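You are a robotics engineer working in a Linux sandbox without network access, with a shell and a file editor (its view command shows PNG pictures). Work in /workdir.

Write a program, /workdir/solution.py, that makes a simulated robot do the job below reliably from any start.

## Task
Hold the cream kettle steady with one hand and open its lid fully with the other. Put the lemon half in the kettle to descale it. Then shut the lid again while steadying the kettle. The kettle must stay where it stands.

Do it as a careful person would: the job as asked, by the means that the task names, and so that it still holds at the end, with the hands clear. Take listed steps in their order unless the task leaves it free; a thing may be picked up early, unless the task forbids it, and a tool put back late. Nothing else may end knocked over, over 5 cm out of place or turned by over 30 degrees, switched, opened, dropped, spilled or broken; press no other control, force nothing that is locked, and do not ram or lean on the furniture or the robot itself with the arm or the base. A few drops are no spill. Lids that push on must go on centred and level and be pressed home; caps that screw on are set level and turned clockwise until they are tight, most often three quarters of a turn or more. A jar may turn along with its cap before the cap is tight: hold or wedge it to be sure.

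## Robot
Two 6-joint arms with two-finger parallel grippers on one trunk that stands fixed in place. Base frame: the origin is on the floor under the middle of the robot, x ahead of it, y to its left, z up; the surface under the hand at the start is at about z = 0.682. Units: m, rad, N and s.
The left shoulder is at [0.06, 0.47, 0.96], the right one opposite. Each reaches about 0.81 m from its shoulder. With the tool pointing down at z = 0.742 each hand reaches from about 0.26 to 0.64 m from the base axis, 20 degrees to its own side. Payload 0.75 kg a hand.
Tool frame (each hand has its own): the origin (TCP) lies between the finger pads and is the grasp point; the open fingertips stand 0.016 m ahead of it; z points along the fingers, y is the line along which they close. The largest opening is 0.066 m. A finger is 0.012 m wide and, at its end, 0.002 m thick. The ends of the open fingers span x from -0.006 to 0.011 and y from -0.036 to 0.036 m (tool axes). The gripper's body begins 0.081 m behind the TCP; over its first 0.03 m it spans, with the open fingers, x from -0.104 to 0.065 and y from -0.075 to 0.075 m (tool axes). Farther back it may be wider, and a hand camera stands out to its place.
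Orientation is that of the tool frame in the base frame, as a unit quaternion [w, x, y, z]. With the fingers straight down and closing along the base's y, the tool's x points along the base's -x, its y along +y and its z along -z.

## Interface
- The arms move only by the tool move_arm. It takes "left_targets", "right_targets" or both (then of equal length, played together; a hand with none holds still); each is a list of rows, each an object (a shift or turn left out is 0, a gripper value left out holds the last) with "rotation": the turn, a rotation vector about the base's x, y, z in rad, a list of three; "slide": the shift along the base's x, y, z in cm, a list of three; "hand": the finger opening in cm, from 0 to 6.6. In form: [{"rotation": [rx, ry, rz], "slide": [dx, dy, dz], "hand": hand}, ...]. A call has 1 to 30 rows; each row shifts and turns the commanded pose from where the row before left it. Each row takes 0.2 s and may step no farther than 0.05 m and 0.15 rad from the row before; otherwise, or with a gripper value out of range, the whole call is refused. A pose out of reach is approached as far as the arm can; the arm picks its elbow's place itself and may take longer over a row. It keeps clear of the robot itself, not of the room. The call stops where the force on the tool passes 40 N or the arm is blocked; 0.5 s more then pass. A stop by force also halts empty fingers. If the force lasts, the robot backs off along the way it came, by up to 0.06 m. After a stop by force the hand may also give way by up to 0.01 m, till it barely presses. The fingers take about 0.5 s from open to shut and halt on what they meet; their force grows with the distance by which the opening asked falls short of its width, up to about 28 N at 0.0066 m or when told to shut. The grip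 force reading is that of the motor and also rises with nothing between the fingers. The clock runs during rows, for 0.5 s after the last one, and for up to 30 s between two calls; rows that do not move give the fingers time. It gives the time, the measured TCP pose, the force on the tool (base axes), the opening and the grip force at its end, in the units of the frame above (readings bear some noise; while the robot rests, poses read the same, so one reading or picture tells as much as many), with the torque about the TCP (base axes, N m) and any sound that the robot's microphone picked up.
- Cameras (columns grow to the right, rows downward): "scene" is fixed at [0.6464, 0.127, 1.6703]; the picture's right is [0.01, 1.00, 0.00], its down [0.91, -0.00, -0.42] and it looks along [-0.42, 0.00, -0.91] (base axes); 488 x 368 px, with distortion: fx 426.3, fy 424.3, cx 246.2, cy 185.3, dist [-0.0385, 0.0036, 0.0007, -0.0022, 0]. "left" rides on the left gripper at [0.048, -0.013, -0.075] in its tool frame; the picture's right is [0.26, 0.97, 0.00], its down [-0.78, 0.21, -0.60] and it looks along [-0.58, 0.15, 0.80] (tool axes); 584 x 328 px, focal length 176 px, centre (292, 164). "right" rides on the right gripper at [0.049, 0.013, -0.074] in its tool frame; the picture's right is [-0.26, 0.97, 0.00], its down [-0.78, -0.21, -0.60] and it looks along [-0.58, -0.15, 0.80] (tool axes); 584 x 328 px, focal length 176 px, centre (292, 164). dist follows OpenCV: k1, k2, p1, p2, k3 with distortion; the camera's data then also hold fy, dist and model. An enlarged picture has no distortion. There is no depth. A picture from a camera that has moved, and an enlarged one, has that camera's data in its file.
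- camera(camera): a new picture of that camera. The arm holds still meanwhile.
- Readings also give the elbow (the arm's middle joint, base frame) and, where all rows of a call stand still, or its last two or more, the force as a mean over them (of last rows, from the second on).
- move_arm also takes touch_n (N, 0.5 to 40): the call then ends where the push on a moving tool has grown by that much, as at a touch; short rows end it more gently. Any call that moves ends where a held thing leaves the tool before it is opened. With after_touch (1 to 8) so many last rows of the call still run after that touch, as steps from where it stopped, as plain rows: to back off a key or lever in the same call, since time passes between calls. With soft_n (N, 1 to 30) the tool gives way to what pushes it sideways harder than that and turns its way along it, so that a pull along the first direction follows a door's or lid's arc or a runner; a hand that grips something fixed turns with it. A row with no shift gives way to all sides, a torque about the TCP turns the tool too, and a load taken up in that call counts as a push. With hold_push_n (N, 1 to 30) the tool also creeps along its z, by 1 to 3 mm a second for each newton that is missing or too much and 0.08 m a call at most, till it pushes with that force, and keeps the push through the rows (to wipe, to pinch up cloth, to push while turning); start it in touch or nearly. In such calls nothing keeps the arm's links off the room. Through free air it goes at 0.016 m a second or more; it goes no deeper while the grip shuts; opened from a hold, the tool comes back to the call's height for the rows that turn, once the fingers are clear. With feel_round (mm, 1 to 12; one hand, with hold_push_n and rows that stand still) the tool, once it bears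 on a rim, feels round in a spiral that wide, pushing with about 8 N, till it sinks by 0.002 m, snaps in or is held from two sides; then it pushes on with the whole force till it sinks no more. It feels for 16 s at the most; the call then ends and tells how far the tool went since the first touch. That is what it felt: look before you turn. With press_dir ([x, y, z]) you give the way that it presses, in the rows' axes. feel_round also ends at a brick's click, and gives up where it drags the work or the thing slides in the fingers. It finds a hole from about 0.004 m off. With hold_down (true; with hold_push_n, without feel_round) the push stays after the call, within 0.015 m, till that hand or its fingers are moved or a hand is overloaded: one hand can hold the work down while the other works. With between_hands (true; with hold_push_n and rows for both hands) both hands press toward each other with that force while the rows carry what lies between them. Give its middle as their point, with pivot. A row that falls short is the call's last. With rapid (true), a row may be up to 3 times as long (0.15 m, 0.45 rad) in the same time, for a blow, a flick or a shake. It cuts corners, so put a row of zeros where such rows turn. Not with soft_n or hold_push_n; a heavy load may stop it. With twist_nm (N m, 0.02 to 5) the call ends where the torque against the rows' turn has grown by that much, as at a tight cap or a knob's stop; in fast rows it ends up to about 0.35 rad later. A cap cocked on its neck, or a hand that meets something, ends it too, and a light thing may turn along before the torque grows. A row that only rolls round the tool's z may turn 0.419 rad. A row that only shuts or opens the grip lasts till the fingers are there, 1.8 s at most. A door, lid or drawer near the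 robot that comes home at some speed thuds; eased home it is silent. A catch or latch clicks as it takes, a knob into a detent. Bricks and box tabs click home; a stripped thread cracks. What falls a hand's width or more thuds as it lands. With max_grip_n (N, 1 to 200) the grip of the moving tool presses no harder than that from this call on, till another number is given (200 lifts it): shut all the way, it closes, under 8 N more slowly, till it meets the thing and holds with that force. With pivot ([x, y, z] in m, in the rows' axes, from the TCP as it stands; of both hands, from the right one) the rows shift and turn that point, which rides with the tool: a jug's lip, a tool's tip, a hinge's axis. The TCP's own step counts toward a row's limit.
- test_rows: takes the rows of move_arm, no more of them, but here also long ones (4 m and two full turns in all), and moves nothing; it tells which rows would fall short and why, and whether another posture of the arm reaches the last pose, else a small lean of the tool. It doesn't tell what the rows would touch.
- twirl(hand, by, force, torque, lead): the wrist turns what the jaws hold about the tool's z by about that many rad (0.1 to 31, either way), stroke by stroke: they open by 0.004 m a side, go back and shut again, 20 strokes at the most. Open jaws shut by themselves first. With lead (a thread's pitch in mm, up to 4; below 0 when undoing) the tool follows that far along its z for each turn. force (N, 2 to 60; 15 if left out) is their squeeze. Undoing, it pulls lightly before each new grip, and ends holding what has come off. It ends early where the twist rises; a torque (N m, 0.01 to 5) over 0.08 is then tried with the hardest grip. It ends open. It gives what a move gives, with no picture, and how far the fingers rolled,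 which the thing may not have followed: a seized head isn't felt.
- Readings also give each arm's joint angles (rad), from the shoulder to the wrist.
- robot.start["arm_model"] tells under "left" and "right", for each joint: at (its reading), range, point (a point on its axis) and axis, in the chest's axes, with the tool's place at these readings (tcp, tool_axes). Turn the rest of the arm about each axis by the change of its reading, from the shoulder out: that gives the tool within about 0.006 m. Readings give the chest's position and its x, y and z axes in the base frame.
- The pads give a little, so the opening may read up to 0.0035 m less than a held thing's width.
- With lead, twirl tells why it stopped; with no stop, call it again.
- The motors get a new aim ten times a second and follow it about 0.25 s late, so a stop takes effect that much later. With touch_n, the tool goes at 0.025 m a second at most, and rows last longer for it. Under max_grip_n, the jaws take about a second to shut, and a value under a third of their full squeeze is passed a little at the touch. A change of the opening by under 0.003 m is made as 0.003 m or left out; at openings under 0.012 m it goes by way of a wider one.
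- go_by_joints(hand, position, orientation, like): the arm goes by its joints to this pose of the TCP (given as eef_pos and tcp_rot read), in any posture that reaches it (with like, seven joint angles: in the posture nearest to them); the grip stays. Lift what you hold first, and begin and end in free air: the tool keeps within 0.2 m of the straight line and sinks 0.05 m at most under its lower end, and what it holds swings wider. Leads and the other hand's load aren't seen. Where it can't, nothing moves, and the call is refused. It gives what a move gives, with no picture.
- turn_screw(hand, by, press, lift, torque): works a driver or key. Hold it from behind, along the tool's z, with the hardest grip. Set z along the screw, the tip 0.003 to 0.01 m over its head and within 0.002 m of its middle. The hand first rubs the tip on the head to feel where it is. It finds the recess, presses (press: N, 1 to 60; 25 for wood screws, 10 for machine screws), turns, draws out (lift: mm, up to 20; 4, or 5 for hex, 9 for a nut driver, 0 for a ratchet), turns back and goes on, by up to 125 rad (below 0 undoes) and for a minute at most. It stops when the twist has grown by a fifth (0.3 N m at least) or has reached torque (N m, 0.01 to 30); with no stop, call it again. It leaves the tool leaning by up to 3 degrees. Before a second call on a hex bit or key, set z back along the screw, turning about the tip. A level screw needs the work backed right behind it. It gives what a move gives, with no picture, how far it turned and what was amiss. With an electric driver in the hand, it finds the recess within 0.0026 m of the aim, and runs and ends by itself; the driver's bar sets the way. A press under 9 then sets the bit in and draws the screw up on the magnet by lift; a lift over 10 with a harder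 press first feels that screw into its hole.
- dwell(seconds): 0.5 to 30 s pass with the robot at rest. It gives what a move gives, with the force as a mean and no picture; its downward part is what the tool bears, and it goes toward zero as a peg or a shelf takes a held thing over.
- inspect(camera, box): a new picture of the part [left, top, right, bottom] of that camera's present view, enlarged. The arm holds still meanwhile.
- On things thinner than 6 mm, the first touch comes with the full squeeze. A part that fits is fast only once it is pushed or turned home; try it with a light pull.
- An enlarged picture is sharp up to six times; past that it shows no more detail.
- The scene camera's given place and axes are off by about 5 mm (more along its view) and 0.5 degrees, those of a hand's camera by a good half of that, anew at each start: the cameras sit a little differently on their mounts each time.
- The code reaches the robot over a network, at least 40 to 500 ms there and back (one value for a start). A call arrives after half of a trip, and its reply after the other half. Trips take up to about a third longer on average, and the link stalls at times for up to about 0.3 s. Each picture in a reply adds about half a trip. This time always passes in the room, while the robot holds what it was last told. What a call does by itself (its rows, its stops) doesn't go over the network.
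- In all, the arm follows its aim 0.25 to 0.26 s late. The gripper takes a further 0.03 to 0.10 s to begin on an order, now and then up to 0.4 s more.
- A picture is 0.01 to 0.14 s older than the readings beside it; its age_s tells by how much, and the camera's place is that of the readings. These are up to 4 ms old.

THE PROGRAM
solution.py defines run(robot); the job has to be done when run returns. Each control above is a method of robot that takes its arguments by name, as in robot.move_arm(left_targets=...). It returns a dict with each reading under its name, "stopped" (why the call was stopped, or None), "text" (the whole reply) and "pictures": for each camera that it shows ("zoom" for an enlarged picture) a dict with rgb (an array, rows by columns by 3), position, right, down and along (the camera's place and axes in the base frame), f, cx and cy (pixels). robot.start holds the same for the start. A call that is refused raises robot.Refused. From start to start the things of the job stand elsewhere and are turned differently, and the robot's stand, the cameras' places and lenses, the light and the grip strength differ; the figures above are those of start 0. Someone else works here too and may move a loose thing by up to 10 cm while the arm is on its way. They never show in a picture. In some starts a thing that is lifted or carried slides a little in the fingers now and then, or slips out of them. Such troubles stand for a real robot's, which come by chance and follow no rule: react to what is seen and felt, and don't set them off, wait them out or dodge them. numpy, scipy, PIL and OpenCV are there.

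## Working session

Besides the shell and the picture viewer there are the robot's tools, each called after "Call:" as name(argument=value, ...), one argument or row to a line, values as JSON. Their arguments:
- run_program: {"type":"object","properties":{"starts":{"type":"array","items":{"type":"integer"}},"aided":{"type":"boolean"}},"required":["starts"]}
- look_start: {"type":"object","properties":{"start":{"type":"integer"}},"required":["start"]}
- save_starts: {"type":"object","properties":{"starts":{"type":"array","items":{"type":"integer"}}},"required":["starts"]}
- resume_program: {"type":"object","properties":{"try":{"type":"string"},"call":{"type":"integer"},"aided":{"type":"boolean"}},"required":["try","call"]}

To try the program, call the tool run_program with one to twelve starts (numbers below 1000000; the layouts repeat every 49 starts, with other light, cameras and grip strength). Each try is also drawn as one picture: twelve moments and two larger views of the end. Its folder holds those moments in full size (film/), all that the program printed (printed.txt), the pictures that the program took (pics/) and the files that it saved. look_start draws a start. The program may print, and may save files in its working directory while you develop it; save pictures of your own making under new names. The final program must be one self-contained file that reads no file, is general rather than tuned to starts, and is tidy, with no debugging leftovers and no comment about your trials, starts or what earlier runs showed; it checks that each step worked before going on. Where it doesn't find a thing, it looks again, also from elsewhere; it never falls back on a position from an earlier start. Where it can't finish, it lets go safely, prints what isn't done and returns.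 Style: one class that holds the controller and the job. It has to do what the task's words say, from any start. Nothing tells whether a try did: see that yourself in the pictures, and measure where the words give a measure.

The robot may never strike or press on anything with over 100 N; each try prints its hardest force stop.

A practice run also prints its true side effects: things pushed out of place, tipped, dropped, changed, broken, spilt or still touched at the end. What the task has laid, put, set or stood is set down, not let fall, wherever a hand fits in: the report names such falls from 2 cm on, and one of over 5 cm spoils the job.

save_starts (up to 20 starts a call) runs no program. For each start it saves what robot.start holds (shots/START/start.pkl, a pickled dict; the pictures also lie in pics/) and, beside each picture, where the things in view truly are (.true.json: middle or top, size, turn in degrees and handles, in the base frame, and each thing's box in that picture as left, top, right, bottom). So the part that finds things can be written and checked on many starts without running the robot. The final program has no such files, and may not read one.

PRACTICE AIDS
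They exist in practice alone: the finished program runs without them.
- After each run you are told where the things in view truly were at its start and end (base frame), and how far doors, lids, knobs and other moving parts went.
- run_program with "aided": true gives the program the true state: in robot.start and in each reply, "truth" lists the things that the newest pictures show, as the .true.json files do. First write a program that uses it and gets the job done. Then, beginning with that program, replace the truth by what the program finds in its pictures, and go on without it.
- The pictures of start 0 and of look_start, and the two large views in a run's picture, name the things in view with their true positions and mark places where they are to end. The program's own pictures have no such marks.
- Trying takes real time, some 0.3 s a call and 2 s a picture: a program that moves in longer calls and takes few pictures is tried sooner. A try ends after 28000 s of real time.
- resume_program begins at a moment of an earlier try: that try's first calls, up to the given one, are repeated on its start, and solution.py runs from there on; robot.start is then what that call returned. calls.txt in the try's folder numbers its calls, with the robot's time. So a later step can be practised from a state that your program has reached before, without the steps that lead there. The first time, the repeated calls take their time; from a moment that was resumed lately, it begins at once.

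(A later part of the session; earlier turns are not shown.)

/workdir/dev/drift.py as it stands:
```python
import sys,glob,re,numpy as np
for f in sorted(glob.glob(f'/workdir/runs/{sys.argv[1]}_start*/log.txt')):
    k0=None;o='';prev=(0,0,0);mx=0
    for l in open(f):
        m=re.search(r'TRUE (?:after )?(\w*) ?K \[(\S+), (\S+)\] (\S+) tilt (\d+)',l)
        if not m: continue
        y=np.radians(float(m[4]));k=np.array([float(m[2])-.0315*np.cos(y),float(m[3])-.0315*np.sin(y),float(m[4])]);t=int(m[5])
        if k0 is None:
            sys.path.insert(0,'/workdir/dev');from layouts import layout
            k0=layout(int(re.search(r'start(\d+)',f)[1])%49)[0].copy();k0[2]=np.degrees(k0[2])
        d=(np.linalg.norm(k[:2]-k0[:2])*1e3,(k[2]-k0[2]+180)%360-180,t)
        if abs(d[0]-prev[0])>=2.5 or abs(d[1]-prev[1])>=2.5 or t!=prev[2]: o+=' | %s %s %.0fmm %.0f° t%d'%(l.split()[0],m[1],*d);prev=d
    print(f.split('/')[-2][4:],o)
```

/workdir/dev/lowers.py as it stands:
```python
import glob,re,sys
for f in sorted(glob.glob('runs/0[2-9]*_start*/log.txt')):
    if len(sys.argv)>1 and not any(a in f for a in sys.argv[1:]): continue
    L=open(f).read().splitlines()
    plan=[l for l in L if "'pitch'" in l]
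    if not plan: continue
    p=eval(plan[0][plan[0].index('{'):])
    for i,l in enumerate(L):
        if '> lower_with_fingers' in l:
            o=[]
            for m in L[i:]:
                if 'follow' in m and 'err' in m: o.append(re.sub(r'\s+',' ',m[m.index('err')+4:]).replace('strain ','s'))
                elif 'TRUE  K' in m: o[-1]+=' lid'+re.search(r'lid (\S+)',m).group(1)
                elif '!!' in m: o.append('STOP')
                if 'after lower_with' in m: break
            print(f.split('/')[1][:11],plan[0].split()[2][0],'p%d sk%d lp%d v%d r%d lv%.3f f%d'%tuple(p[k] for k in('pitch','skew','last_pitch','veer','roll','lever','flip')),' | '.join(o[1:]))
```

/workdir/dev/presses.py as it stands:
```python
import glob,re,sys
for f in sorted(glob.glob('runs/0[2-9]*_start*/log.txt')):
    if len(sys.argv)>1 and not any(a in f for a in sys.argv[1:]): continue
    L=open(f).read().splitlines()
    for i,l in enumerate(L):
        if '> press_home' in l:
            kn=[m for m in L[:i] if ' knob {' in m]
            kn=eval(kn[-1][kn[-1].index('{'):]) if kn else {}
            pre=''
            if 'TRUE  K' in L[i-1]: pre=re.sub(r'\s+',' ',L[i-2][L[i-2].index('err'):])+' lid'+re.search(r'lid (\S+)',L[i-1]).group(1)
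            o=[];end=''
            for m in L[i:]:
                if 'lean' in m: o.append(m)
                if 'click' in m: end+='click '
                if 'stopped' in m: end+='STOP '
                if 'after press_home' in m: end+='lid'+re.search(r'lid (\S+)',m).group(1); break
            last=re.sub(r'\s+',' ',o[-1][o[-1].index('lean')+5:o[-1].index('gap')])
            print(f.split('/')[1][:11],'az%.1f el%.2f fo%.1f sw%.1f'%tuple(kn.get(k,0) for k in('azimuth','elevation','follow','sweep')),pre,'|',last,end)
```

```bash
cd /workdir; python dev/lowers.py 031; python dev/presses.py 031; python dev/drift.py 031; awk '/> open_lid/{f=1} /pick_lemon/{exit} f' runs/031_start7/log.txt | cut -c1-140 | grep -v "see \|move \|gap [lr]" | sed 's/ L \[.*//' | head -90
```

```text
031_start13 r p38 sk12 lp42 v15 r30 lv0.055 f-1 [-0.8 -1. -1.8] F4 s[ 0.7 -0. 0.9] lid6.8 | [-0.8 0.2 1.3] F21 s[0.5 0.1 0.6] lid2.9
031_start17 l p38 sk12 lp42 v0 r0 lv0.055 f1 [-0.8 -1.1 -1.7] F7 s[ 0.1 -0. 0.1] lid5.1 | [ 0.2 0.1 -0.2] F17 s[-0.2 -0.1 0.2] lid2.8
031_start30 r p38 sk-12 lp42 v-15 r0 lv0.055 f1 [-0.6 -2.4 12.8] F13 s[ -0.7 0.7 -12.7] lid45.6 | [-1. -0.5 0.1] F21 s[-0.2 0.9 -0.5] lid2.9
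031_start31 l p38 sk-12 lp42 v0 r0 lv0.055 f-1 [-1.4 -0.2 -1.7] F6 s[ 0.1 0.2 -0.7] lid9.4 | [-0.8 -0.1 -1.1] F16 s[-0. -0.7 0.2] lid2.9
031_start33 l p38 sk-12 lp42 v-15 r0 lv0.055 f1 [-1.8 -1.6 13.7] F15 s[ -0.5 0.7 -13.9] lid41.5 | [ 0.3 -0.9 0.2] F22 s[-0.3 1. -0.2] lid2.9
031_start39 r p38 sk24 lp15 v15 r60 lv0.055 f1 [-0.5 -0.2 0.9] F21 s[ 0.1 0.2 -1.3] lid9.5 | [0.2 0.4 0.7] F24 s[-0.3 -1.1 -0.9] lid2.9
031_start9 l p38 sk12 lp42 v0 r0 lv0.055 f1 [-0.3 0.1 -0.2] F8 s[-0.6 0.5 -1.2] lid7.7 | [0.1 0.7 0.4] F20 s[-0.1 -0.6 -0.1] lid2.9
031_start13 az3.6 el0.80 fo0.0 sw0.2  | r [-1.4 0. -7. ] moved [-1.8 -0.6 -4.1] F18  click lid-0.0
031_start17 az2.9 el1.36 fo0.0 sw0.2  | l [-0.8 0. -4. ] moved [-1.2 -0.2 -3.1] F21  click lid-0.0
031_start21 az0.0 el0.96 fo0.0 sw1.4  | l [-1.4 0. -7. ] moved [-1. -1.1 -5.3] F12  click lid-0.0
031_start22 az0.0 el1.13 fo0.2 sw1.4  | l [ -2. 0. -10.] moved [-2. -0.3 -4.6] F26  click lid-0.0
031_start30 az2.9 el0.80 fo0.0 sw0.2  | r [-1.4 0. -7. ] moved [-1.2 0.5 -3.8] F13  click lid-0.0
031_start31 az3.4 el1.36 fo0.0 sw0.2  | l [-0.8 0. -4. ] moved [-1.3 -0.7 -3.7] F9  click lid-0.0
031_start33 az2.5 el0.96 fo0.0 sw0.2  | l [-1.4 0. -7. ] moved [-1.7 -0.3 -3.5] F12  click lid-0.0
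031_start34 az4.4 el0.38 fo1.0 sw1.4 err [-0.3 -0.5 -1.7] F8 strain [-0.3 0.6 0.3] lid4.0 | l [-1.4 0. -7. ] moved [-2. 0.3 -4.5] F16  click lid-0.0
031_start37 az4.6 el0.38 fo1.0 sw1.4 err [-1.6 -0.2 -1.9] F7 strain [0. 0. 0.] lid2.6 | l [ -2. 0. -10.] moved [-1.5 0.3 -4.6] F17  click lid-0.0
031_start39 az4.6 el0.52 fo0.0 sw0.2  | r [-0.8 0. -4. ] moved [-1.2 -0.8 -4.3] F10  click lid-0.0
031_start7 az0.0 el1.13 fo0.6 sw1.4 err [1.5 0. 3.5] F24 strain [-0.7 -1.2 -3.9] lid6.1 | l [ -5. 0. -25.] moved [-1.2 -0.7 -7.3] F32  click lid-0.0
031_start9 az3.6 el1.13 fo0.0 sw0.2  | l [ -2. 0. -10.] moved [-2.1 0.1 -4.9] F15  click lid-0.0
start13 
start17 
start21  | 45 free_catch 4mm -1° t0
start22  | 303 grip_knob 3mm 1° t0
start30 
start31 
start33 
start34 
start37  | 54 free_catch 3mm -1° t1 | 59  2mm -1° t0
start39 
start7  | 44 free_catch 4mm -1° t0 | 52  3mm 0° t3 | 54  5mm 1° t4 | 62 open_lid 2mm 0° t0 | 112 free_catch 5mm -1° t0 | 120  2mm 0° t2 | 121  1mm 0° t3 | 129 open_lid 6mm -1° t0 | 178 free_catch 10mm -1° t0
start9 
    9  > open_lid
    9   > hold_kettle
    9    plan right 1.3 {'at': 22.0, 'azimuth': 90.0, 'elevation': 24.0, 'flip': 1.0, 'roll': 0.0, 'shy': -0.003}
   30    lean r [-1.5  0.  -5. ] moved [-0.3 -0.6  0.8] F12 gap 0.0196
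   30   TRUE after hold_kettle K [0.371, 0.121] 173.0 tilt 0 lid -0.0
   30   > grip_knob
   30    knob {'azimuth': 0.0, 'elevation': 1.13, 'follow': 0.2, 'flip': -1.0, 'sweep': 1.43}
   39   TRUE after grip_knob K [0.372, 0.121] 173.0 tilt 0 lid 0.0
   39   > free_catch
   40    lean l [0.3 0.  3. ] moved [-0.1 -0.9  0.2] F16 gap 0.0213
   41    lean l [0.6 0.  6. ] moved [ 0.3 -1.2  0.3] F18 gap 0.0213
   42    lean r [-2.4  0.  -7.4] moved [-1.4  0.1 -0.5] F15 gap 0.0196
   43    lean l [0.9 0.  9. ] moved [-0.1  1.2  6.4] F15 gap 0.0211
   44    lean r [-1.5  0.  -5. ] moved [-4.2  0.9 -1. ] F11 gap 0.0195
   44   TRUE after free_catch K [0.375, 0.119] 172.0 tilt 0 lid 6.5
   46   follow l err [-0.4 -0.3 -2.4] F21 strain [0.3 0.7 2. ]
   46   TRUE  K [0.375, 0.119] 172.0 tilt 0 lid 23.7
   48   follow l err [-1.4  0.2 -1.2] F21 strain [1.1 0.8 1.4]
   48   TRUE  K [0.374, 0.119] 172.0 tilt 0 lid 41.2
   50   follow l err [-1.1 -0.1 -0.1] F21 strain [ 1.2 -0.3 -0. ]
   50   TRUE  K [0.374, 0.12] 172.0 tilt 0 lid 59.5
   52   follow l err [-5.2 -2.1  1. ] F23 strain [ 4.7  2.  -0.6]
   52   TRUE  K [0.369, 0.122] 173.0 tilt 3 lid 65.1
   54   follow l err [-4.1 -0.8  1. ] F25 strain [ 3.4  0.8 -0.5]
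   54   TRUE  K [0.367, 0.122] 174.0 tilt 4 lid 66.8
   62  TRUE after open_lid K [0.373, 0.119] 173.0 tilt 0 lid 2.9
Setback while trying to open the lid: the lid did not stay open
   62  > recover
   74  TRUE after recover K [0.373, 0.12] 172.0 tilt 0 lid 2.9
   74  > open_lid
   74   > hold_kettle
   74    plan right 1.2 {'at': 22.0, 'azimuth': 90.0, 'elevation': 24.0, 'flip': 1.0, 'roll': 0.0, 'shy': -0.003}
   97    lean r [-1.5  0.  -5. ] moved [-0.2 -0.5  0.2] F14 gap 0.0195
   97   TRUE after hold_kettle K [0.372, 0.12] 172.0 tilt 0 lid 2.9
   97   > grip_knob
   97    knob {'azimuth': 0.0, 'elevation': 1.13, 'follow': 0.2, 'flip': -1.0, 'sweep': 1.43}
  106   TRUE after grip_knob K [0.373, 0.12] 172.0 tilt 0 lid 3.2
  106   > free_catch
  108    lean l [0.3 0.  3. ] moved [0.3 0.4 2.3] F14 gap 0.0213
  109    lean l [0.6 0.  6. ] moved [-0.2  1.   2.5] F12 gap 0.0212
  110    lean r [-2.4  0.  -7.4] moved [-1.9 -0.2  0. ] F16 gap 0.0195
  111    lean l [0.9 0.  9. ] moved [-1.1  2.1  6.9] F13 gap 0.0211
  112    lean r [-1.5  0.  -5. ] moved [-4.8  1.  -0.5] F14 gap 0.0195
  112   TRUE after free_catch K [0.376, 0.118] 172.0 tilt 0 lid 9.0
  113   follow l err [-0.9  0.1 -2.9] F21 strain [0.3 1.1 3.1]
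  113   TRUE  K [0.377, 0.118] 172.0 tilt 0 lid 24.5
  116   follow l err [-0.4  0.2 -0.5] F20 strain [0.3 0.2 0.5]
  116   TRUE  K [0.377, 0.118] 172.0 tilt 0 lid 44.6
  118   follow l err [-1.1  0.1 -1.2] F19 strain [0.5 0.2 1.6]
  118   TRUE  K [0.377, 0.118] 172.0 tilt 0 lid 62.2
  120   follow l err [-3.9 -0.9  0.7] F22 strain [ 3.9  0.9 -0.7]
  120   TRUE  K [0.373, 0.119] 173.0 tilt 2 lid 69.8
  121   follow l err [-3.9 -1.   1.3] F24 strain [ 3.9  1.  -1.3]
  121   TRUE  K [0.372, 0.12] 173.0 tilt 3 lid 72.1
  129  TRUE after open_lid K [0.377, 0.118] 172.0 tilt 0 lid 2.9
Setback while trying to open the lid: the lid did not stay open
  129  > recover
  142  TRUE after recover K [0.377, 0.118] 172.0 tilt 0 lid 2.9
  142  > open_lid
  142   > hold_kettle
  142    plan right 1.2 {'at': 22.0, 'azimuth': 90.0, 'elevation': 24.0, 'flip': 1.0, 'roll': 0.0, 'shy': -0.003}
  163    lean r [-1.5  0.  -5. ] moved [-0.4  0.3 -0.6] F9 gap 0.0195
  163   TRUE after hold_kettle K [0.376, 0.118] 173.0 tilt 0 lid 2.9
  163   > grip_knob
  163    knob {'azimuth': 0.0, 'elevation': 1.13, 'follow': 0.6, 'flip': 1.0, 'sweep': 1.43}
  172   TRUE after grip_knob K [0.377, 0.118] 173.0 tilt 0 lid 3.1
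  172   > free_catch
  174    lean l [0.3 0.  3. ] moved [0.5 0.2 4. ] F11 gap 0.0221
  175    lean l [0.6 0.  6. ] moved [1.1 0.6 3.7] F14 gap 0.022
  176    lean r [-2.4  0.  -7.4] moved [-1.4  0.7 -0.9] F16 gap 0.0195
  177    lean l [0.9 0.  9. ] moved [0.1 1.7 7.3] F17 gap 0.0213
  178    lean r [-1.5  0.  -5. ] moved [-3.8  1.5 -1.5] F10 gap 0.0195
  178   TRUE after free_catch K [0.38, 0.116] 172.0 tilt 0 lid 10.7
  181   follow l err [0.3 1.6 0.4] F20 strain [-0. -0.  0.]
  181   TRUE  K [0.38, 0.116] 173.0 tilt 0 lid 25.5
  184   follow l err [ 1.1  0.2 -0.3] F21 strain [-0.1  0.   0.2]
  184   TRUE  K [0.38, 0.116] 173.0 tilt 0 lid 43.8
  187   follow l err [-0.2  1.3  1.3] F17 strain [ 0.2 -1.3  0. ]
  187   TRUE  K [0.38, 0.116] 172.0 tilt 0 lid 60.7
  190   follow l err [-1.5  0.8 -0.7] F6 strain [ 1.4 -0.6 -1.1]
  190   TRUE  K [0.38, 0.116] 172.0 tilt 0 lid 76.9
  191   follow l err [-2.7  0.2  0.5] F10 strain [ 2.7  0.1 -2. ]
  191   TRUE  K [0.38, 0.116] 172.0 tilt 0 lid 80.5
  202  TRUE after open_lid K [0.38, 0.116] 172.0 tilt 0 lid 81.9
```

```bash
cd /workdir && grep "plan \|see .* right" runs/031_start31/log.txt | cut -c1-175 | head -8; awk '/> shut_lid/{f=1} f' runs/031_start31/log.txt | cut -c1-175 | grep "see\|plan\|Setb" | head -40
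```

```text
    0  see 2 right 0.71 n56 s1 ok K [0. 0. 0.] lid 0.0 L [0. 0. 0. 0. 0.] [-0.  0.  0.  0. -0.  0.]
    9  see 5 right 0.70 n56 s10 ok K [0.432 0.123 5.107] lid 0.0 L [0. 0. 0. 0. 0.] [ 0. -0.  0.  0.  0.  0.]
    9    plan right 1.0 {'at': 16.0, 'azimuth': 322.5, 'elevation': 24.0, 'flip': 1.0, 'roll': 0.0, 'shy': -0.003}
   23    see 9 right 0.41 n233 s3 ok lw0.34 K [0.43  0.126 5.105] lid 0.6 L [0. 0. 0. 0. 0.] [-24.  -7.  -4.  17.  13.  -7.]
   26    see 10 right 0.35 n205 s2 ok lw0.42 K [0.431 0.127 5.106] lid 0.9 L [0. 0. 0. 0. 0.] [-24.  -4.  -2.  26.  19. -22.]
   50    plan left 1.8 {'pitch': 38.0, 'skew': -12.0, 'last_pitch': 42.0, 'veer': 0.0, 'roll': 0.0, 'lever': 0.055, 'aside': 0.018, 'gap': 0.05, 'flip': -1.0}
   94   plan right 10.2 {'place': 11.0, 'azimuth': 270.0, 'flip': 1.0, 'elevation': 44.0, 'dip': 0.0, 'roll': -180.0, 'x': 0.354, 'y': -0.05}
  106   see 21 right 0.67 n63 s7 ok K [0.436 0.128 5.083] lid 82.0 L [ 0.386 -0.095 -0.     0.    -0.   ] [-27.  -8.  -7.  33.  10. -26.]
  236    plan right 1.0 {'at': 16.0, 'azimuth': 322.5, 'elevation': 24.0, 'flip': 1.0, 'roll': 0.0, 'shy': -0.003}
  242    see 40 right 0.39 n219 s2 ok lw0.44 K [0.435 0.128 5.085] lid 81.9 L [ 0.378 -0.088 -0.126  0.192  1.   ] [-27.  -6.   0.  45.  19. -45.]
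  245    see 41 right 0.33 n201 s1 BAD lw0.37 K [0.435 0.128 5.085] lid 81.9 L [ 0.378 -0.088 -0.126  0.192  1.   ] [-26.  -4.   1.  49.  18. -42.]
  245    see 41 right 0.33 n199 s1 BAD lw0.28 K [0.435 0.126 5.084] lid 81.9 L [ 0.378 -0.088 -0.126  0.192  1.   ] [-26.  -5.   3.  45.  11. -31.]
Setback while trying to shut the lid: the right hand does not see the kettle where it was
  254   see 42 scene 0.48 n280 s0 ok lw0.41 K [0.436 0.127 5.083] lid 82.0 L [ 0.378 -0.088 -0.126  0.192  1.   ] 
  254   see 43 scene 0.51 n280 s1 ok lw0.44 K [0.436 0.128 5.084] lid 82.5 L [ 0.378 -0.088 -0.126  0.192  1.   ] 
  254    plan right 1.0 {'at': 16.0, 'azimuth': 322.5, 'elevation': 24.0, 'flip': 1.0, 'roll': 0.0, 'shy': -0.003}
  267    see 44 right 0.40 n220 s0 ok lw0.46 K [0.436 0.128 5.084] lid 82.0 L [ 0.378 -0.088 -0.126  0.192  1.   ] [-28.  -4.   1.  50.  23. -47.]
  270    see 45 right 0.32 n202 s1 BAD lw0.34 K [0.436 0.128 5.085] lid 82.0 L [ 0.378 -0.088 -0.126  0.192  1.   ] [-26.  -4.   1.  54.  17. -44.]
  270    see 45 right 0.31 n201 s1 BAD lw0.08 K [0.436 0.126 5.061] lid 82.0 L [ 0.378 -0.088 -0.126  0.192  1.   ] [-25.  -5.   4.  44.  18. -36.]
Setback while trying to shut the lid: the right hand does not see the kettle where it was
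  279   see 46 scene 0.48 n280 s0 ok lw0.42 K [0.436 0.127 5.082] lid 82.0 L [ 0.378 -0.088 -0.126  0.192  1.   ] 
  279   see 47 scene 0.52 n281 s1 ok lw0.45 K [0.436 0.128 5.084] lid 82.5 L [ 0.378 -0.088 -0.126  0.192  1.   ] 
  279    plan right 1.0 {'at': 16.0, 'azimuth': 322.5, 'elevation': 24.0, 'flip': 1.0, 'roll': 0.0, 'shy': -0.003}
  292    see 48 right 0.41 n220 s0 ok lw0.44 K [0.436 0.128 5.085] lid 82.0 L [ 0.378 -0.088 -0.126  0.192  1.   ] [-28.  -3.   3.  57.  24. -51.]
  294    see 49 right 0.33 n202 s1 BAD lw0.33 K [0.436 0.128 5.085] lid 82.0 L [ 0.378 -0.088 -0.126  0.192  1.   ] [-26.  -4.   3.  57.  20. -47.]
  294    see 49 right 0.30 n203 s0 BAD lw0.02 K [0.436 0.127 5.06 ] lid 82.0 L [ 0.378 -0.088 -0.126  0.192  1.   ] [-26.  -2.   5.  53.  27. -49.]
Setback while trying to shut the lid: the right hand does not see the kettle where it was
  304   see 50 scene 0.48 n280 s0 ok lw0.41 K [0.436 0.127 5.083] lid 82.0 L [ 0.378 -0.088 -0.126  0.192  1.   ] 
  304   see 51 scene 0.52 n280 s1 ok lw0.44 K [0.436 0.128 5.084] lid 82.5 L [ 0.378 -0.088 -0.126  0.192  1.   ] 
  304    plan right 1.0 {'at': 16.0, 'azimuth': 322.5, 'elevation': 24.0, 'flip': 1.0, 'roll': 0.0, 'shy': -0.003}
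  317    see 52 right 0.41 n221 s0 ok lw0.44 K [0.436 0.128 5.085] lid 82.0 L [ 0.378 -0.088 -0.126  0.192  1.   ] [-27.  -3.   5.  62.  24. -55.]
  320    see 53 right 0.32 n203 s1 BAD lw0.35 K [0.435 0.128 5.085] lid 82.0 L [ 0.378 -0.088 -0.126  0.192  1.   ] [-27.  -3.   3.  59.  21. -49.]
  320    see 53 right 0.35 n201 s1 ok lw0.23 K [0.435 0.126 5.081] lid 82.0 L [ 0.378 -0.088 -0.126  0.192  1.   ] [-26.  -3.   7.  64.  19. -40.]
  325   see 54 scene 0.54 n260 s0 ok lw0.42 K [0.436 0.128 5.087] lid 82.5 L [ 0.378 -0.088 -0.126  0.192  1.   ] 
  329    see 55 left 0.51 n192 s6 ok lw0.47 K [0.435 0.128 5.09 ] lid 82.0 L [ 0.377 -0.089 -0.127  0.193  1.   ] [ -4. -13.  19.   3. -24. -25.]
  331    see 56 left 0.52 n127 s1 ok lw0.49 K [0.435 0.128 5.09 ] lid 82.1 L [ 0.378 -0.089 -0.126  0.193  1.   ] [ -4. -13.  19.  -1. -23. -25.]
  348    see 57 scene 0.57 n293 s1 ok lw0.63 K [0.435 0.127 5.093] lid 3.4 L [ 0.378 -0.089 -0.126  0.193  1.   ] 
  353    see 58 left 0.58 n191 s1 ok lw0.64 K [0.435 0.127 5.091] lid 3.5 L [ 0.378 -0.089 -0.126  0.193  1.   ] [ -3. -10.  18.   0. -22. -28.]
  355    see 59 left 0.49 n137 s2 ok lw0.45 K [0.435 0.127 5.091] lid 3.0 L [ 0.378 -0.089 -0.126  0.193  1.   ] [ -2.  -8.  16.  -4. -24. -30.]
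  364   see 60 left 0.58 n192 s0 ok lw0.60 K [0.435 0.127 5.091] lid 1.2 L [ 0.378 -0.089 -0.126  0.193  1.   ] [ -2.  -9.  16.  -1. -23. -30.]
```

```bash
cd /workdir && sed -i "s/' | '.join(o\[1:\])/' | '.join(o[:2]), 'gap%.3f as%.3f'%(p['gap'],p['aside'])/" dev/lowers.py && python dev/lowers.py 028 029 031 | cut -c1-190; cat src/c_vision.py
```

```text
028_start10 r p38 sk0 lp30 v-15 r-30 lv0.055 f-1 [-0.6 -1.5 -0.1] F22 s[0. 0. 0.] lid47.9 | [-0.3 -0.5 3.6] F24 s[0.5 0.1 0.6] lid2.9 gap0.058 as-0.000
028_start11 r p38 sk24 lp30 v0 r30 lv0.055 f1 [-1.1 0.1 -1.3] F5 s[-0. -0. -0.1] lid44.0 | [ 5.6 -1.7 6.6] F12 s[-5.3 2. -6. ] lid5.6 gap0.058 as0.000
028_start2 l p46 sk-34 lp15 v-15 r-60 lv0.055 f-1 [-0.4 -0. -1.2] F21 s[ 0. -0. 0.4] lid46.9 | [1.4 0.2 4.5] F21 s[-1.2 -0.2 -1.9] lid3.9 gap0.050 as-0.000
028_start25 l p46 sk-42 lp30 v-15 r-60 lv0.055 f-1 [-0.5 0.2 -2. ] F18 s[ 0.1 -0. 0.8] lid46.4 | [4.3 2.9 8.1] F15 s[-3.9 -2.7 -7.6] lid7.2 gap0.042 as-0.000
028_start35 l p54 sk-12 lp54 v-15 r-30 lv0.055 f-1 [-0.7 -0.2 -0.1] F23 s[ 0.2 0.4 -0. ] lid48.4 | [-1.3 -1.2 1.8] F19 s[0.9 0.3 0.6] lid2.9 gap0.042 as-0.000
028_start4 l p38 sk-12 lp42 v0 r0 lv0.055 f-1 [ 0.1 -0.1 1.2] F18 s[-0.1 0.1 -0.1] lid65.6 | [4. 3.3 3.9] F16 s[-3.8 -2.4 -4.2] lid3.0 gap0.050 as0.018
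028_start8 r p38 sk0 lp30 v15 r30 lv0.055 f1 [0.8 1.5 0.7] F21 s[ 0.5 -0.1 0.7] lid51.0 | [0.6 0.7 1.6] F20 s[-1.2 -0.8 -2.5] lid2.9 gap0.058 as0.000
029_start13 r p38 sk12 lp42 v15 r30 lv0.055 f-1 [-1.9 -0.8 -4.1] F10 s[ 0.2 -0.1 0.2] lid41.6 | [3.5 0.5 6.1] F14 s[-3.1 -1.2 -5.9] lid3.4 gap0.050 as0.000
029_start17 l p38 sk12 lp42 v0 r0 lv0.055 f1 [ 0.1 -1.2 -0.5] F18 s[-0.1 0.7 0.5] lid61.2 | [ 4.2 -2.2 8.6] F23 s[-3.7 1.3 -4.3] lid2.9 gap0.050 as-0.018
029_start23 r p46 sk-12 lp15 v-15 r-60 lv0.055 f1 [ 0.7 -0.7 -0.7] F8 s[-0. 0.1 1.6] lid52.6 | [-0.8 -0.9 -0.7] F25 s[ 0.1 -0.1 0.1] lid2.9 gap0.058 as-0.000
029_start28 l p38 sk12 lp42 v0 r0 lv0.055 f1 [-0.3 -0.4 0.8] F19 s[ 0.2 -0.6 0. ] lid64.9 | [ 1.8 -1.6 7.4] F16 s[-1.2 1.3 -1.6] lid2.8 gap0.050 as-0.018
029_start46 r p38 sk0 lp42 v15 r0 lv0.055 f-1 [-1.6 1.7 -1. ] F6 s[-0. -0. -0.] lid66.3 | [0.3 0.4 1.9] F17 s[-0.2 -0.6 -0.6] lid2.9 gap0.050 as0.018
029_start9 l p38 sk12 lp42 v0 r0 lv0.055 f1 [-0.1 3.3 12.8] F20 s[-1.7 -1.2 -4.2] lid63.4 | [1.1 2.1 8.1] F21 s[-1.2 0.5 -0.7] lid3.3 gap0.050 as0.018
031_start13 r p38 sk12 lp42 v15 r30 lv0.055 f-1 [-0.9 -0.8 -2.5] F7 s[ 0.1 -0.3 0. ] lid43.9 | [-0.8 -1. -1.8] F4 s[ 0.7 -0. 0.9] lid6.8 gap0.050 as0.000
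031_start17 l p38 sk12 lp42 v0 r0 lv0.055 f1 [ 0.5 -0.7 0.3] F18 s[-0.6 0.5 -0.3] lid39.9 | [-0.8 -1.1 -1.7] F7 s[ 0.1 -0. 0.1] lid5.1 gap0.050 as-0.018
031_start30 r p38 sk-12 lp42 v-15 r0 lv0.055 f1 [-0.4 -0.3 3.4] F24 s[-0. 0.2 -0.3] lid70.0 | [-0.6 -2.4 12.8] F13 s[ -0.7 0.7 -12.7] lid45.6 gap0.050 as-0.018
031_start31 l p38 sk-12 lp42 v0 r0 lv0.055 f-1 [-0.7 0.1 -0.7] F20 s[-0.1 0.3 0. ] lid44.7 | [-1.4 -0.2 -1.7] F6 s[ 0.1 0.2 -0.7] lid9.4 gap0.050 as0.018
031_start33 l p38 sk-12 lp42 v-15 r0 lv0.055 f1 [-1.2 -1.5 2.1] F10 s[-0.1 0.8 -2. ] lid66.6 | [-1.8 -1.6 13.7] F15 s[ -0.5 0.7 -13.9] lid41.5 gap0.050 as-0.018
031_start39 r p38 sk24 lp15 v15 r60 lv0.055 f1 [0.1 1.5 0.7] F19 s[0.2 0.6 1.2] lid48.5 | [-0.5 -0.2 0.9] F21 s[ 0.1 0.2 -1.3] lid9.5 gap0.058 as0.000
031_start9 l p38 sk12 lp42 v0 r0 lv0.055 f1 [-0.1 2.8 13.7] F19 s[-0.6 -1.7 -2.5] lid63.4 | [-0.3 0.1 -0.2] F8 s[-0.6 0.5 -1.2] lid7.7 gap0.050 as0.018
# ---------------------------------------------------------------- outlines

# The estimated state: the kettle's x, y and yaw, the lid's angle, the lemon (see lemon_frame),
# the joints' reading errors and the cameras' mounts.
KETTLE, LID, LEMON = slice(0, 3), 3, slice(4, 9)
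SLACK = {"left": slice(9, 15), "right": slice(15, 21)}
MOUNT = {"left": slice(21, 27), "right": slice(27, 33), "scene": slice(33, 39)}
SLACK_SPREAD = np.radians([1.0, 1.0, 1.0, 3.0, 3.0, 3.0])
STATE_SPREAD = np.r_[np.full(9, 1e-4), SLACK_SPREAD, SLACK_SPREAD,
                     np.tile(np.repeat([0.0025, 0.004], 3), 2), np.repeat([0.006, 0.008], 3)]

# Kinds of edge, by how much it counts that the outside is brighter, darker or less yellow.
DARK, CREAM, BRIGHT, EITHER, YELLOW = np.array(
    [[1.0, 0.3, 0.0], [0.7, 1.0, 1.0], [0.0, 1.0, 0.0], [1.0, 1.0, 0.0], [0.0, 0.0, 0.9]])
ON_KETTLE, ON_LID, ON_LEMON, ON_TOOL = range(4)
NOTHING = SimpleNamespace(score=0.0, merit=0.0)  # a fit that failed

# The edges of the right hand's fingers as its camera sees them, y counted from the pad.
FINGER_EDGES = np.array([[[0.0179, -0.02, -0.028], [0.0094, -0.003, 0.0125]],
                         [[-0.001, 0.0, 0.0109], [-0.0112, 0.0, -0.0389]],
                         [[0.0094, 0.003, 0.0125], [0.0179, 0.02, -0.028]],
                         [[-0.0063, 0.0, -0.0443], [-0.0018, 0.0, 0.0021]]])


def rings(radii, heights, count=48):
    angles = np.linspace(0.0, 2 * np.pi, count, endpoint=False)
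    return np.vstack([np.c_[radius * np.cos(angles), radius * np.sin(angles), np.full(count, height)]
                      for radius, height in zip(radii, heights)])


QUARTER = np.linspace(0.0, np.pi / 2, 7)
BODY_CLOUD = rings(BODY_RADII, BODY_HEIGHTS)
RIM_CLOUD = rings([RIM_RADIUS] * 2, [BODY_HEIGHTS[-1], RIM_TOP])
LID_CLOUD = np.maximum(rings(LID_RADIUS * np.array([1.0, 1.0, 0.94, 0.75, 0.4]),
                             [0.197, 0.199, 0.2015, 0.2038, 0.206]), [LID_FRONT, -1.0, 0.0])
PLUG_CLOUD = np.maximum(rings([0.052], [LID_BOTTOM]), [LID_FRONT + 0.004, -1.0, 0.0])
KNOB_CLOUD = KNOB + rings(KNOB_RADIUS - 0.004 * (1 - np.sin(2 * QUARTER)), 0.004 * np.cos(2 * QUARTER), 24)
LEMON_CLOUD = rings(LEMON_RADIUS * np.cos(QUARTER), LEMON_RADIUS * np.sin(QUARTER), 32)
FLESH_EDGE = rings([0.0228], [-0.0007])
SPOUT_ANGLES = np.linspace(-0.9, 0.9, 25)
SPOUT_RADII = RIM_RADIUS + 0.0209 * np.exp(-np.abs(SPOUT_ANGLES / 0.3027) ** 1.9)
SPOUT_EDGE = np.c_[-SPOUT_RADII * np.cos(SPOUT_ANGLES), SPOUT_RADII * np.sin(SPOUT_ANGLES), np.full(25, 0.1945)]


def edge(points, tangents, kind, carrier, keep=slice(None)):
    """Outline samples as rows of point, tangent (clockwise in the picture), kind and carrier."""
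    return np.c_[points, unit(tangents), np.tile(np.r_[kind, carrier], (len(points), 1))][keep]


def silhouette(cloud, eye, spacing):
    """Points and tangents along the outline of a convex cloud as seen from the eye."""
    along = unit(cloud.mean(0) - eye)
    right = unit(np.cross(along, [0.6, 0.48, 0.64]))
    rays = cloud - eye
    flat = np.c_[rays @ right, rays @ np.cross(along, right)] / np.maximum(rays @ along, 1e-3)[:, None]
    corners = cv2.convexHull(1000 * flat.astype(np.float32), returnPoints=False)[:, 0]
    loop = cloud[np.r_[corners, corners[0]]]
    points = resample(loop, int(np.linalg.norm(np.diff(loop, axis=0), axis=1).sum() / spacing) + 2)[:-1]
    return points, np.roll(points, -1, 0) - np.roll(points, 1, 0)


def behind_kettle(points, eye, lid):
    """Which of these points, in kettle axes, the body or the lid hides from the eye."""
    steps = np.r_[np.arange(0.002, 0.03, 0.004), np.arange(0.03, 0.26, 0.008)]
    steps = np.minimum(steps, np.linalg.norm(eye - points, axis=1)[:, None])
    probes = points[:, None] + unit(eye - points)[:, None] * steps[..., None]
    height, shut = probes[..., 2], swung(probes, -lid)
    wall = np.interp(height, BODY_HEIGHTS, BODY_RADII) - 0.0025
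    in_body = (np.hypot(probes[..., 0], probes[..., 1]) < wall) & (height < RIM_TOP - 0.002)
    in_lid = ((np.hypot(shut[..., 0], shut[..., 1]) < LID_RADIUS - 0.002) & (shut[..., 0] > LID_FRONT + 0.002)
              & (shut[..., 2] > 0.194) & (shut[..., 2] < 0.203))
    return (in_body | in_lid).any(1)


def kettle_outline(state, view):
    eye, lid = in_kettle_axes(state, eye_of(state, view)), state[LID]
    body, tangents = silhouette(BODY_CLOUD, eye, 0.006)
    foot = body[:, 2] < BODY_HEIGHTS[0] + 0.001
    parts = [edge(body, tangents, BRIGHT, ON_KETTLE, foot),
             edge(body, tangents, CREAM, ON_KETTLE, ~foot & (body[:, 2] < 0.175))]
    rim, tangents = silhouette(RIM_CLOUD, eye, 0.005)
    shown = (rim[:, 0] > -0.025) & ((rim[:, 2] < BODY_HEIGHTS[-1] + 0.001) | (lid > 0.3))
    parts += [edge(rim, tangents, EITHER, ON_KETTLE, shown),
              edge(SPOUT_EDGE, np.gradient(SPOUT_EDGE, axis=0), EITHER, ON_KETTLE)]
    for sense in (1, -1):
        outward = unit(np.cross(sense * HANDLE_TANGENTS, HANDLE - eye))
        parts.append(edge(HANDLE + HANDLE_RADIUS * outward, sense * HANDLE_TANGENTS, DARK, ON_KETTLE))
    cloud = np.vstack([LID_CLOUD, PLUG_CLOUD]) if lid > 0.3 else LID_CLOUD
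    brim, tangents = silhouette(cloud, swung(eye, -lid), 0.005)
    parts += [edge(brim, tangents, DARK, ON_LID, (brim[:, 0] > LID_FRONT + 0.002) | (lid > 0.3)),
              edge(*silhouette(KNOB_CLOUD, swung(eye, -lid), 0.003), EITHER, ON_LID)]
    outline = np.vstack(parts)
    points = np.where(outline[:, 9:] == ON_LID, swung(outline[:, :3], lid), outline[:, :3])
    return outline[~behind_kettle(points, eye, lid)]


def lemon_outline(state, view):
    eye, (place, turn) = eye_of(state, view), lemon_frame(state[LEMON])
    seen_from = (eye - place) @ turn
    resolved = view.picture["f"] / np.linalg.norm(seen_from) > 750
    flesh_shown = np.full(len(FLESH_EDGE), resolved and unit(seen_from)[2] < -0.3)
    outline = np.vstack([edge(*silhouette(LEMON_CLOUD, seen_from, 0.003), YELLOW, ON_LEMON),
                         edge(FLESH_EDGE, np.cross(FLESH_EDGE, Z), YELLOW, ON_LEMON, flesh_shown)])
    points = in_kettle_axes(state, outline[:, :3] @ turn.T + place)
    return outline[~behind_kettle(points, in_kettle_axes(state, eye), state[LID])]


def finger_outline(state, view):
    mirror = -SIDE[view.camera]
    ends = (FINGER_EDGES + np.array([-1, -1, 1, 1])[:, None, None] * view.gap / 2 * Y) * [1.0, mirror, 1.0]
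    return np.vstack([edge(np.linspace(start, end, 14), np.tile(mirror * (end - start), (14, 1)), DARK, ON_TOOL)
                      for start, end in ends])


# ---------------------------------------------------------------- pictures

def camera_error(state, view):
    """The turn and shift that take the camera from where it is reported to where it is."""
    mount, given = state[MOUNT[view.camera]], np.asarray(view.picture["position"])
    turn = Rotation.from_rotvec(mount[3:]).as_matrix()
    if view.camera == "scene":
        return turn, given + mount[:3] - turn @ given
    (read_at, true_at), (read, true) = forward(
        view.camera, np.array([view.joints, view.joints + state[SLACK[view.camera]]]))[:2]
    turn = true @ turn @ read.T
    return turn, true_at + true @ (read.T @ (given - read_at) + mount[:3]) - turn @ given


def eye_of(state, view):
    turn, shift = camera_error(state, view)
    return turn @ view.picture["position"] + shift


def placed(state, view, points, carriers):
    """Outline points in the base frame."""
    if carriers[0] == ON_TOOL:
        position, turn = forward(view.camera, view.joints + state[SLACK[view.camera]])[:2]
        return points @ turn.T + position
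    if carriers[0] == ON_LEMON:
        place, turn = lemon_frame(state[LEMON])
        return points @ turn.T + place
    points = np.where(carriers[:, None] == ON_LID, swung(points, state[LID]), points)
    return points @ spin(2, state[2]).T + [state[0], state[1], COUNTER]


def camera_axes(picture):
    return np.array([picture["right"], picture["down"], picture["along"]], float)


def pixels(state, view, points):
    """Where points of the base frame appear in the picture."""
    picture = view.picture
    turn, shift = camera_error(state, view)
    local = ((points - shift) @ turn - picture["position"]) @ camera_axes(picture).T
    x, y = np.moveaxis(local[..., :2] / np.maximum(local[..., 2:], 1e-4), -1, 0)
    k1, k2, p1, p2, k3 = picture.get("dist", np.zeros(5))
    square = np.minimum(x * x + y * y, 1.0)
    gain = 1 + square * (k1 + square * (k2 + square * k3))
    x, y = x * gain + 2 * p1 * x * y + p2 * (square + 2 * x * x), y * gain + 2 * p2 * x * y + p1 * (square + 2 * y * y)
    return np.stack([picture["cx"] + picture["f"] * x, picture["cy"] + picture.get("fy", picture["f"]) * y], -1)


def sample(image, spots):
    spots = (np.clip(spots, -10.0, 1e4) - 0.5).astype(np.float32)
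    return cv2.remap(image, spots[..., 0], spots[..., 1], cv2.INTER_LINEAR, borderValue=0)


def channels(view, blur):
    """Brightness and yellowness on a logarithmic scale."""
    logs = np.log(cv2.GaussianBlur(view.picture["rgb"].astype(np.float32), (0, 0), blur) + 12)
    return np.dstack([logs.mean(2), 1.5 * (logs[..., :2].mean(2) - logs[..., 2])])


def gradients(view, blur):
    image = channels(view, blur) * np.float32(np.sqrt(blur) / 8)
    return np.dstack([cv2.Sobel(image, cv2.CV_32F, 1, 0), cv2.Sobel(image, cv2.CV_32F, 0, 1)])


def edge_strength(slopes, spots, normals, kinds):
    """How much the picture looks like the expected edge; one row of spots for each normal."""
    slope = sample(slopes, spots)
    right, down = normals[:, None, :1], normals[:, None, 1:]
    outward = slope[..., :2] * right + slope[..., 2:] * down
    oblique = 1.5 * np.abs(slope[..., :2] * down - slope[..., 2:] * right)
    brighter, darker, paler = kinds.T[..., None]
    light = np.maximum(brighter * outward[..., 0], -darker * outward[..., 0]) - oblique[..., 0]
    return np.maximum(light, 0.0) + paler * np.maximum(-outward[..., 1] - oblique[..., 1], 0.0)


def certainty(strength):
    return (strength / (strength + 0.03)) ** 2


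def visible_outline(state, view, model):
    """The samples of a model's outline that the picture shows, their pixels and their normals."""
    outline = model(state, view)
    if len(outline) == 0:
        return outline, np.zeros((0, 2)), np.zeros((0, 2))
    points = placed(state, view, outline[:, :3], outline[:, 9])
    spots = pixels(state, view, points)
    ahead = pixels(state, view, placed(state, view, outline[:, :3] + 1e-4 * outline[:, 3:6], outline[:, 9]))
    shown = ((spots > 4) & (spots < np.array(view.picture["rgb"].shape[1::-1]) - 4)).all(1)
    if model is not finger_outline:
        eye = eye_of(state, view)
        centres, radii = view.obstacles(state)
        rays, reach = unit(points - eye), np.linalg.norm(points - eye, axis=1)
        along = np.clip(rays @ (centres - eye).T, 0.0, reach[:, None])
        missed = np.linalg.norm(eye + along[..., None] * rays[:, None] - centres, axis=2)
        shown &= (missed > radii + 0.003).all(1)
    return outline[shown], spots[shown], unit(ahead - spots)[shown, ::-1] * [1.0, -1.0]


def pixel_slopes(state, view, outline, directions):
    """How the outline's pixels move along each of these directions of the state."""
    def spots(moved):
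        return pixels(moved, view, placed(moved, view, outline[:, :3], outline[:, 9]))
    here = spots(state)
    return np.stack([spots(state + 1e-3 * direction) - here for direction in directions.T], -1) / 1e-3


def nearest_edges(slopes, spots, normals, kinds, spread):
    """For each sample, the offset along its normal to the likeliest edge, and that edge's weight."""
    offsets = np.arange(-np.ceil(2.5 * spread) - 1, np.ceil(2.5 * spread) + 1.1, 0.5)
    strength = edge_strength(slopes, spots[:, None] + normals[:, None] * offsets[:, None], normals, kinds)
    before, here, after = strength[:, :-2], strength[:, 1:-1], strength[:, 2:]
    weights = certainty(here) * ((here >= before) & (here > after)) * np.exp(-0.5 * (offsets[1:-1] / spread) ** 2)
    between = 0.25 * (before - after) / np.minimum(before - 2 * here + after, -1e-9)
    best = np.arange(len(spots)), weights.argmax(1)
    return (offsets[1:-1] + np.clip(between, -0.3, 0.3))[best], weights[best]


def refine(mean, root, view, model, slopes, step, spreads):
    """Pull the outline onto the picture's edges; the state is mean + root @ step."""
    for index, spread in enumerate(spreads):
        state = mean + root @ step
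        outline, spots, normals = visible_outline(state, view, model)
        if len(outline) < 16:
            return NOTHING
        moves = pixel_slopes(state, view, outline, root)
        design, first = (moves * normals[..., None]).sum(1), step
        for _ in range(3):
            offsets, weights = nearest_edges(slopes, spots + moves @ (step - first), normals, outline[:, 6:9], spread)
            trust = weights * min(1.0, 40 / (weights.sum() + 1e-9)) / (spreads[-1] * spread)
            information = design.T @ (design * trust[:, None]) + np.eye(len(step))
            step = step + np.linalg.solve(information, design.T @ (trust * offsets) - step)
    return SimpleNamespace(mean=mean + root @ step, cov=root @ np.linalg.solve(information, root.T),
                           score=weights.mean(), count=len(weights), surprise=step @ step,
                           lid_weights=weights[outline[:, 9] == ON_LID],
                           merit=weights.mean() * np.exp(-0.004 * step @ step))


def fit(mean, cov, view, model):
    """The state that best lays a model's outline on the picture, with its covariance and a score."""
    outline, spots, normals = visible_outline(mean, view, model)
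    if len(outline) < 16:
        return NOTHING
    root = np.linalg.cholesky(cov)
    moves = pixel_slopes(mean, view, outline, root)
    sizes, modes = np.linalg.svd((moves * normals[..., None]).sum(1), full_matrices=False)[1:]
    blur = np.clip(sizes[0] / np.sqrt(len(outline)) / 4, 1.0, 4.0)
    guesses = np.random.default_rng(0).normal(size=(4000, 6)) * 1.3
    guesses = (guesses * (sizes[:6] > blur * np.sqrt(len(outline)) / 2)) @ modes[:6]
    shifted = spots[:, None] + np.swapaxes(moves @ guesses.T, 1, 2)
    merits = certainty(edge_strength(gradients(view, blur), shifted, normals, outline[:, 6:9])).mean(0)
    merits *= np.exp(-0.01 * (guesses ** 2).sum(1))
    slopes, fits = gradients(view, 1.0), []
    while len(fits) < 4 and merits.max() > 0:
        best = merits.argmax()
        fits.append(refine(mean, root, view, model, slopes, guesses[best], (2 * blur, 1 + blur, 1.6, 1.2)))
        merits[np.abs(shifted - shifted[:, best, None]).mean((0, 2)) < 2 * blur] = 0.0
    return max(fits, key=lambda found: found.merit, default=NOTHING)


def loosened(mean, cov, part, value, spread):
    """The belief with one part of the state replaced by a rough guess."""
    mean, cov = mean.copy(), cov.copy()
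    mean[part] = value
    indices = np.atleast_1d(np.arange(len(mean))[part])
    cov[indices], cov[:, indices] = 0.0, 0.0
    cov[indices, indices] = np.square(spread)
    return mean, cov


def peaks(values, places, count, apart):
    """The places of the highest values, each at least this far from those before it."""
    values, found = values.copy(), []
    while len(found) < count and values.max(initial=0.0) > 0:
        found.append(places[values.argmax()])
        values[np.linalg.norm(places - found[-1], axis=1) < apart] = 0.0
    return found


COUNTER_GRID = np.stack(grid(np.arange(0.2, 0.72, 0.005), np.arange(-0.45, 0.45, 0.005)), 1)


def ring_spots(mean, view, radius, height):
    """The pixels of a level circle round each place of the counter's grid, one row for each angle."""
    ring = rings([radius], [COUNTER + height], 20)
    return pixels(mean, view, ring[:, None] + np.pad(COUNTER_GRID, ((0, 0), (0, 1))))


def search_kettle(mean, cov, view):
    """Find the kettle anywhere on the counter: first a dark disc at its height, then the yaw."""
    light = channels(view, 1.5)[..., 0]
    inside, outside = (ring_spots(mean, view, radius, HINGE[2]) for radius in (0.047, 0.068))
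    contrast = np.clip(sample(light, outside) - sample(light, inside), -0.3, 0.6).mean(0)
    contrast *= (sample(light, inside) > 0).mean(0) > 0.7
    slopes, guesses = gradients(view, 2.0), []
    nudges = np.stack(grid([-3.0, 0.0, 3.0], [-3.0, 0.0, 3.0]), 1)
    for place in peaks(contrast, COUNTER_GRID, 6, 0.03) + [mean[:2]]:
        for yaw in around(10):
            guess = np.r_[place, yaw, mean[3:]]
            outline, spots, normals = visible_outline(guess, view, kettle_outline)
            if len(outline) > 60:
                strength = edge_strength(slopes, spots[:, None] + nudges, normals, outline[:, 6:9])
                guesses.append((certainty(strength).mean(0).max(), *guess[KETTLE]))
    guesses = np.array(guesses).reshape(-1, 4)
    fits = [fit(*loosened(mean, cov, KETTLE, guess, [0.008, 0.008, 0.15]), view, kettle_outline)
            for guess in peaks(guesses[:, 0], guesses[:, 1:], 4, 0.3)]
    return max(fits, key=lambda found: found.merit, default=NOTHING)


def search_lemon(mean, cov, view):
    """Find the lemon anywhere on the free counter as a yellow spot of its size; its cut side is paler than its peel."""
    yellow = channels(view, 1.0)[..., 1]
    inside, outside = (sample(yellow, ring_spots(mean, view, radius, 0.016)) for radius in (0.012, 0.038))
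    contrast = np.percentile(inside, 30, axis=0) - np.maximum(np.percentile(outside, 70, axis=0), 0.0)
    contrast *= room_distance(np.insert(COUNTER_GRID, 2, COUNTER + LEMON_RADIUS, axis=1)) > 0
    best = contrast.argmax()
    if contrast[best] < 0.35:
        return NOTHING
    spot = (contrast > 0.6 * contrast[best]) & (np.linalg.norm(COUNTER_GRID - COUNTER_GRID[best], axis=1) < 0.03)
    pale = np.median(inside[:, spot]) - np.median(outside[:, spot]) < 1.15

    def fitted(lean, spread):
        guess = np.r_[COUNTER_GRID[spot].mean(0), lean]
        return fit(*loosened(mean, cov, LEMON, guess, [0.008, 0.008, spread, spread, 1e-4]), view, lemon_outline)

    on_face = NOTHING if pale else fitted([0.0, 0.0, 0.0], 1e-4)
    if on_face.score > 0.55:
        return on_face
    on_peel = max((fitted(lean, 0.15) for lean in np.r_[[Z], rings([0.45], [1.0], 6)]), key=lambda found: found.merit)
    return on_peel if 0.75 * on_peel.merit > on_face.merit else on_face


def counter_corner(mean, view):
    """The x of the counter's front edge and the y of its right one: the innermost long, straight lines."""
    image, corner = channels(view, 0.8), []
    for order, across, along in ((1, np.arange(0.2, 0.345, 0.002), np.arange(-0.17, 0.33, 0.004)),
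                                 (-1, np.arange(-0.37, -0.17, 0.002), np.arange(0.34, 0.6, 0.004))):
        strip = np.stack(np.meshgrid(across, along, indexing="ij")[::order], -1)
        strip = sample(image, pixels(mean, view, np.insert(strip, 2, COUNTER, axis=-1)))
        steps = np.linalg.norm(strip[4:] - strip[:-4], axis=-1) * (strip[4:, :, 0] * strip[:-4, :, 0] > 0)
        strength = np.median(steps, axis=1)
        lines = across[2:-2][strength > max(0.7 * strength.max(), 0.08)]
        corner.append(lines.max() if len(lines) else across[-1])
    return np.array(corner)
```

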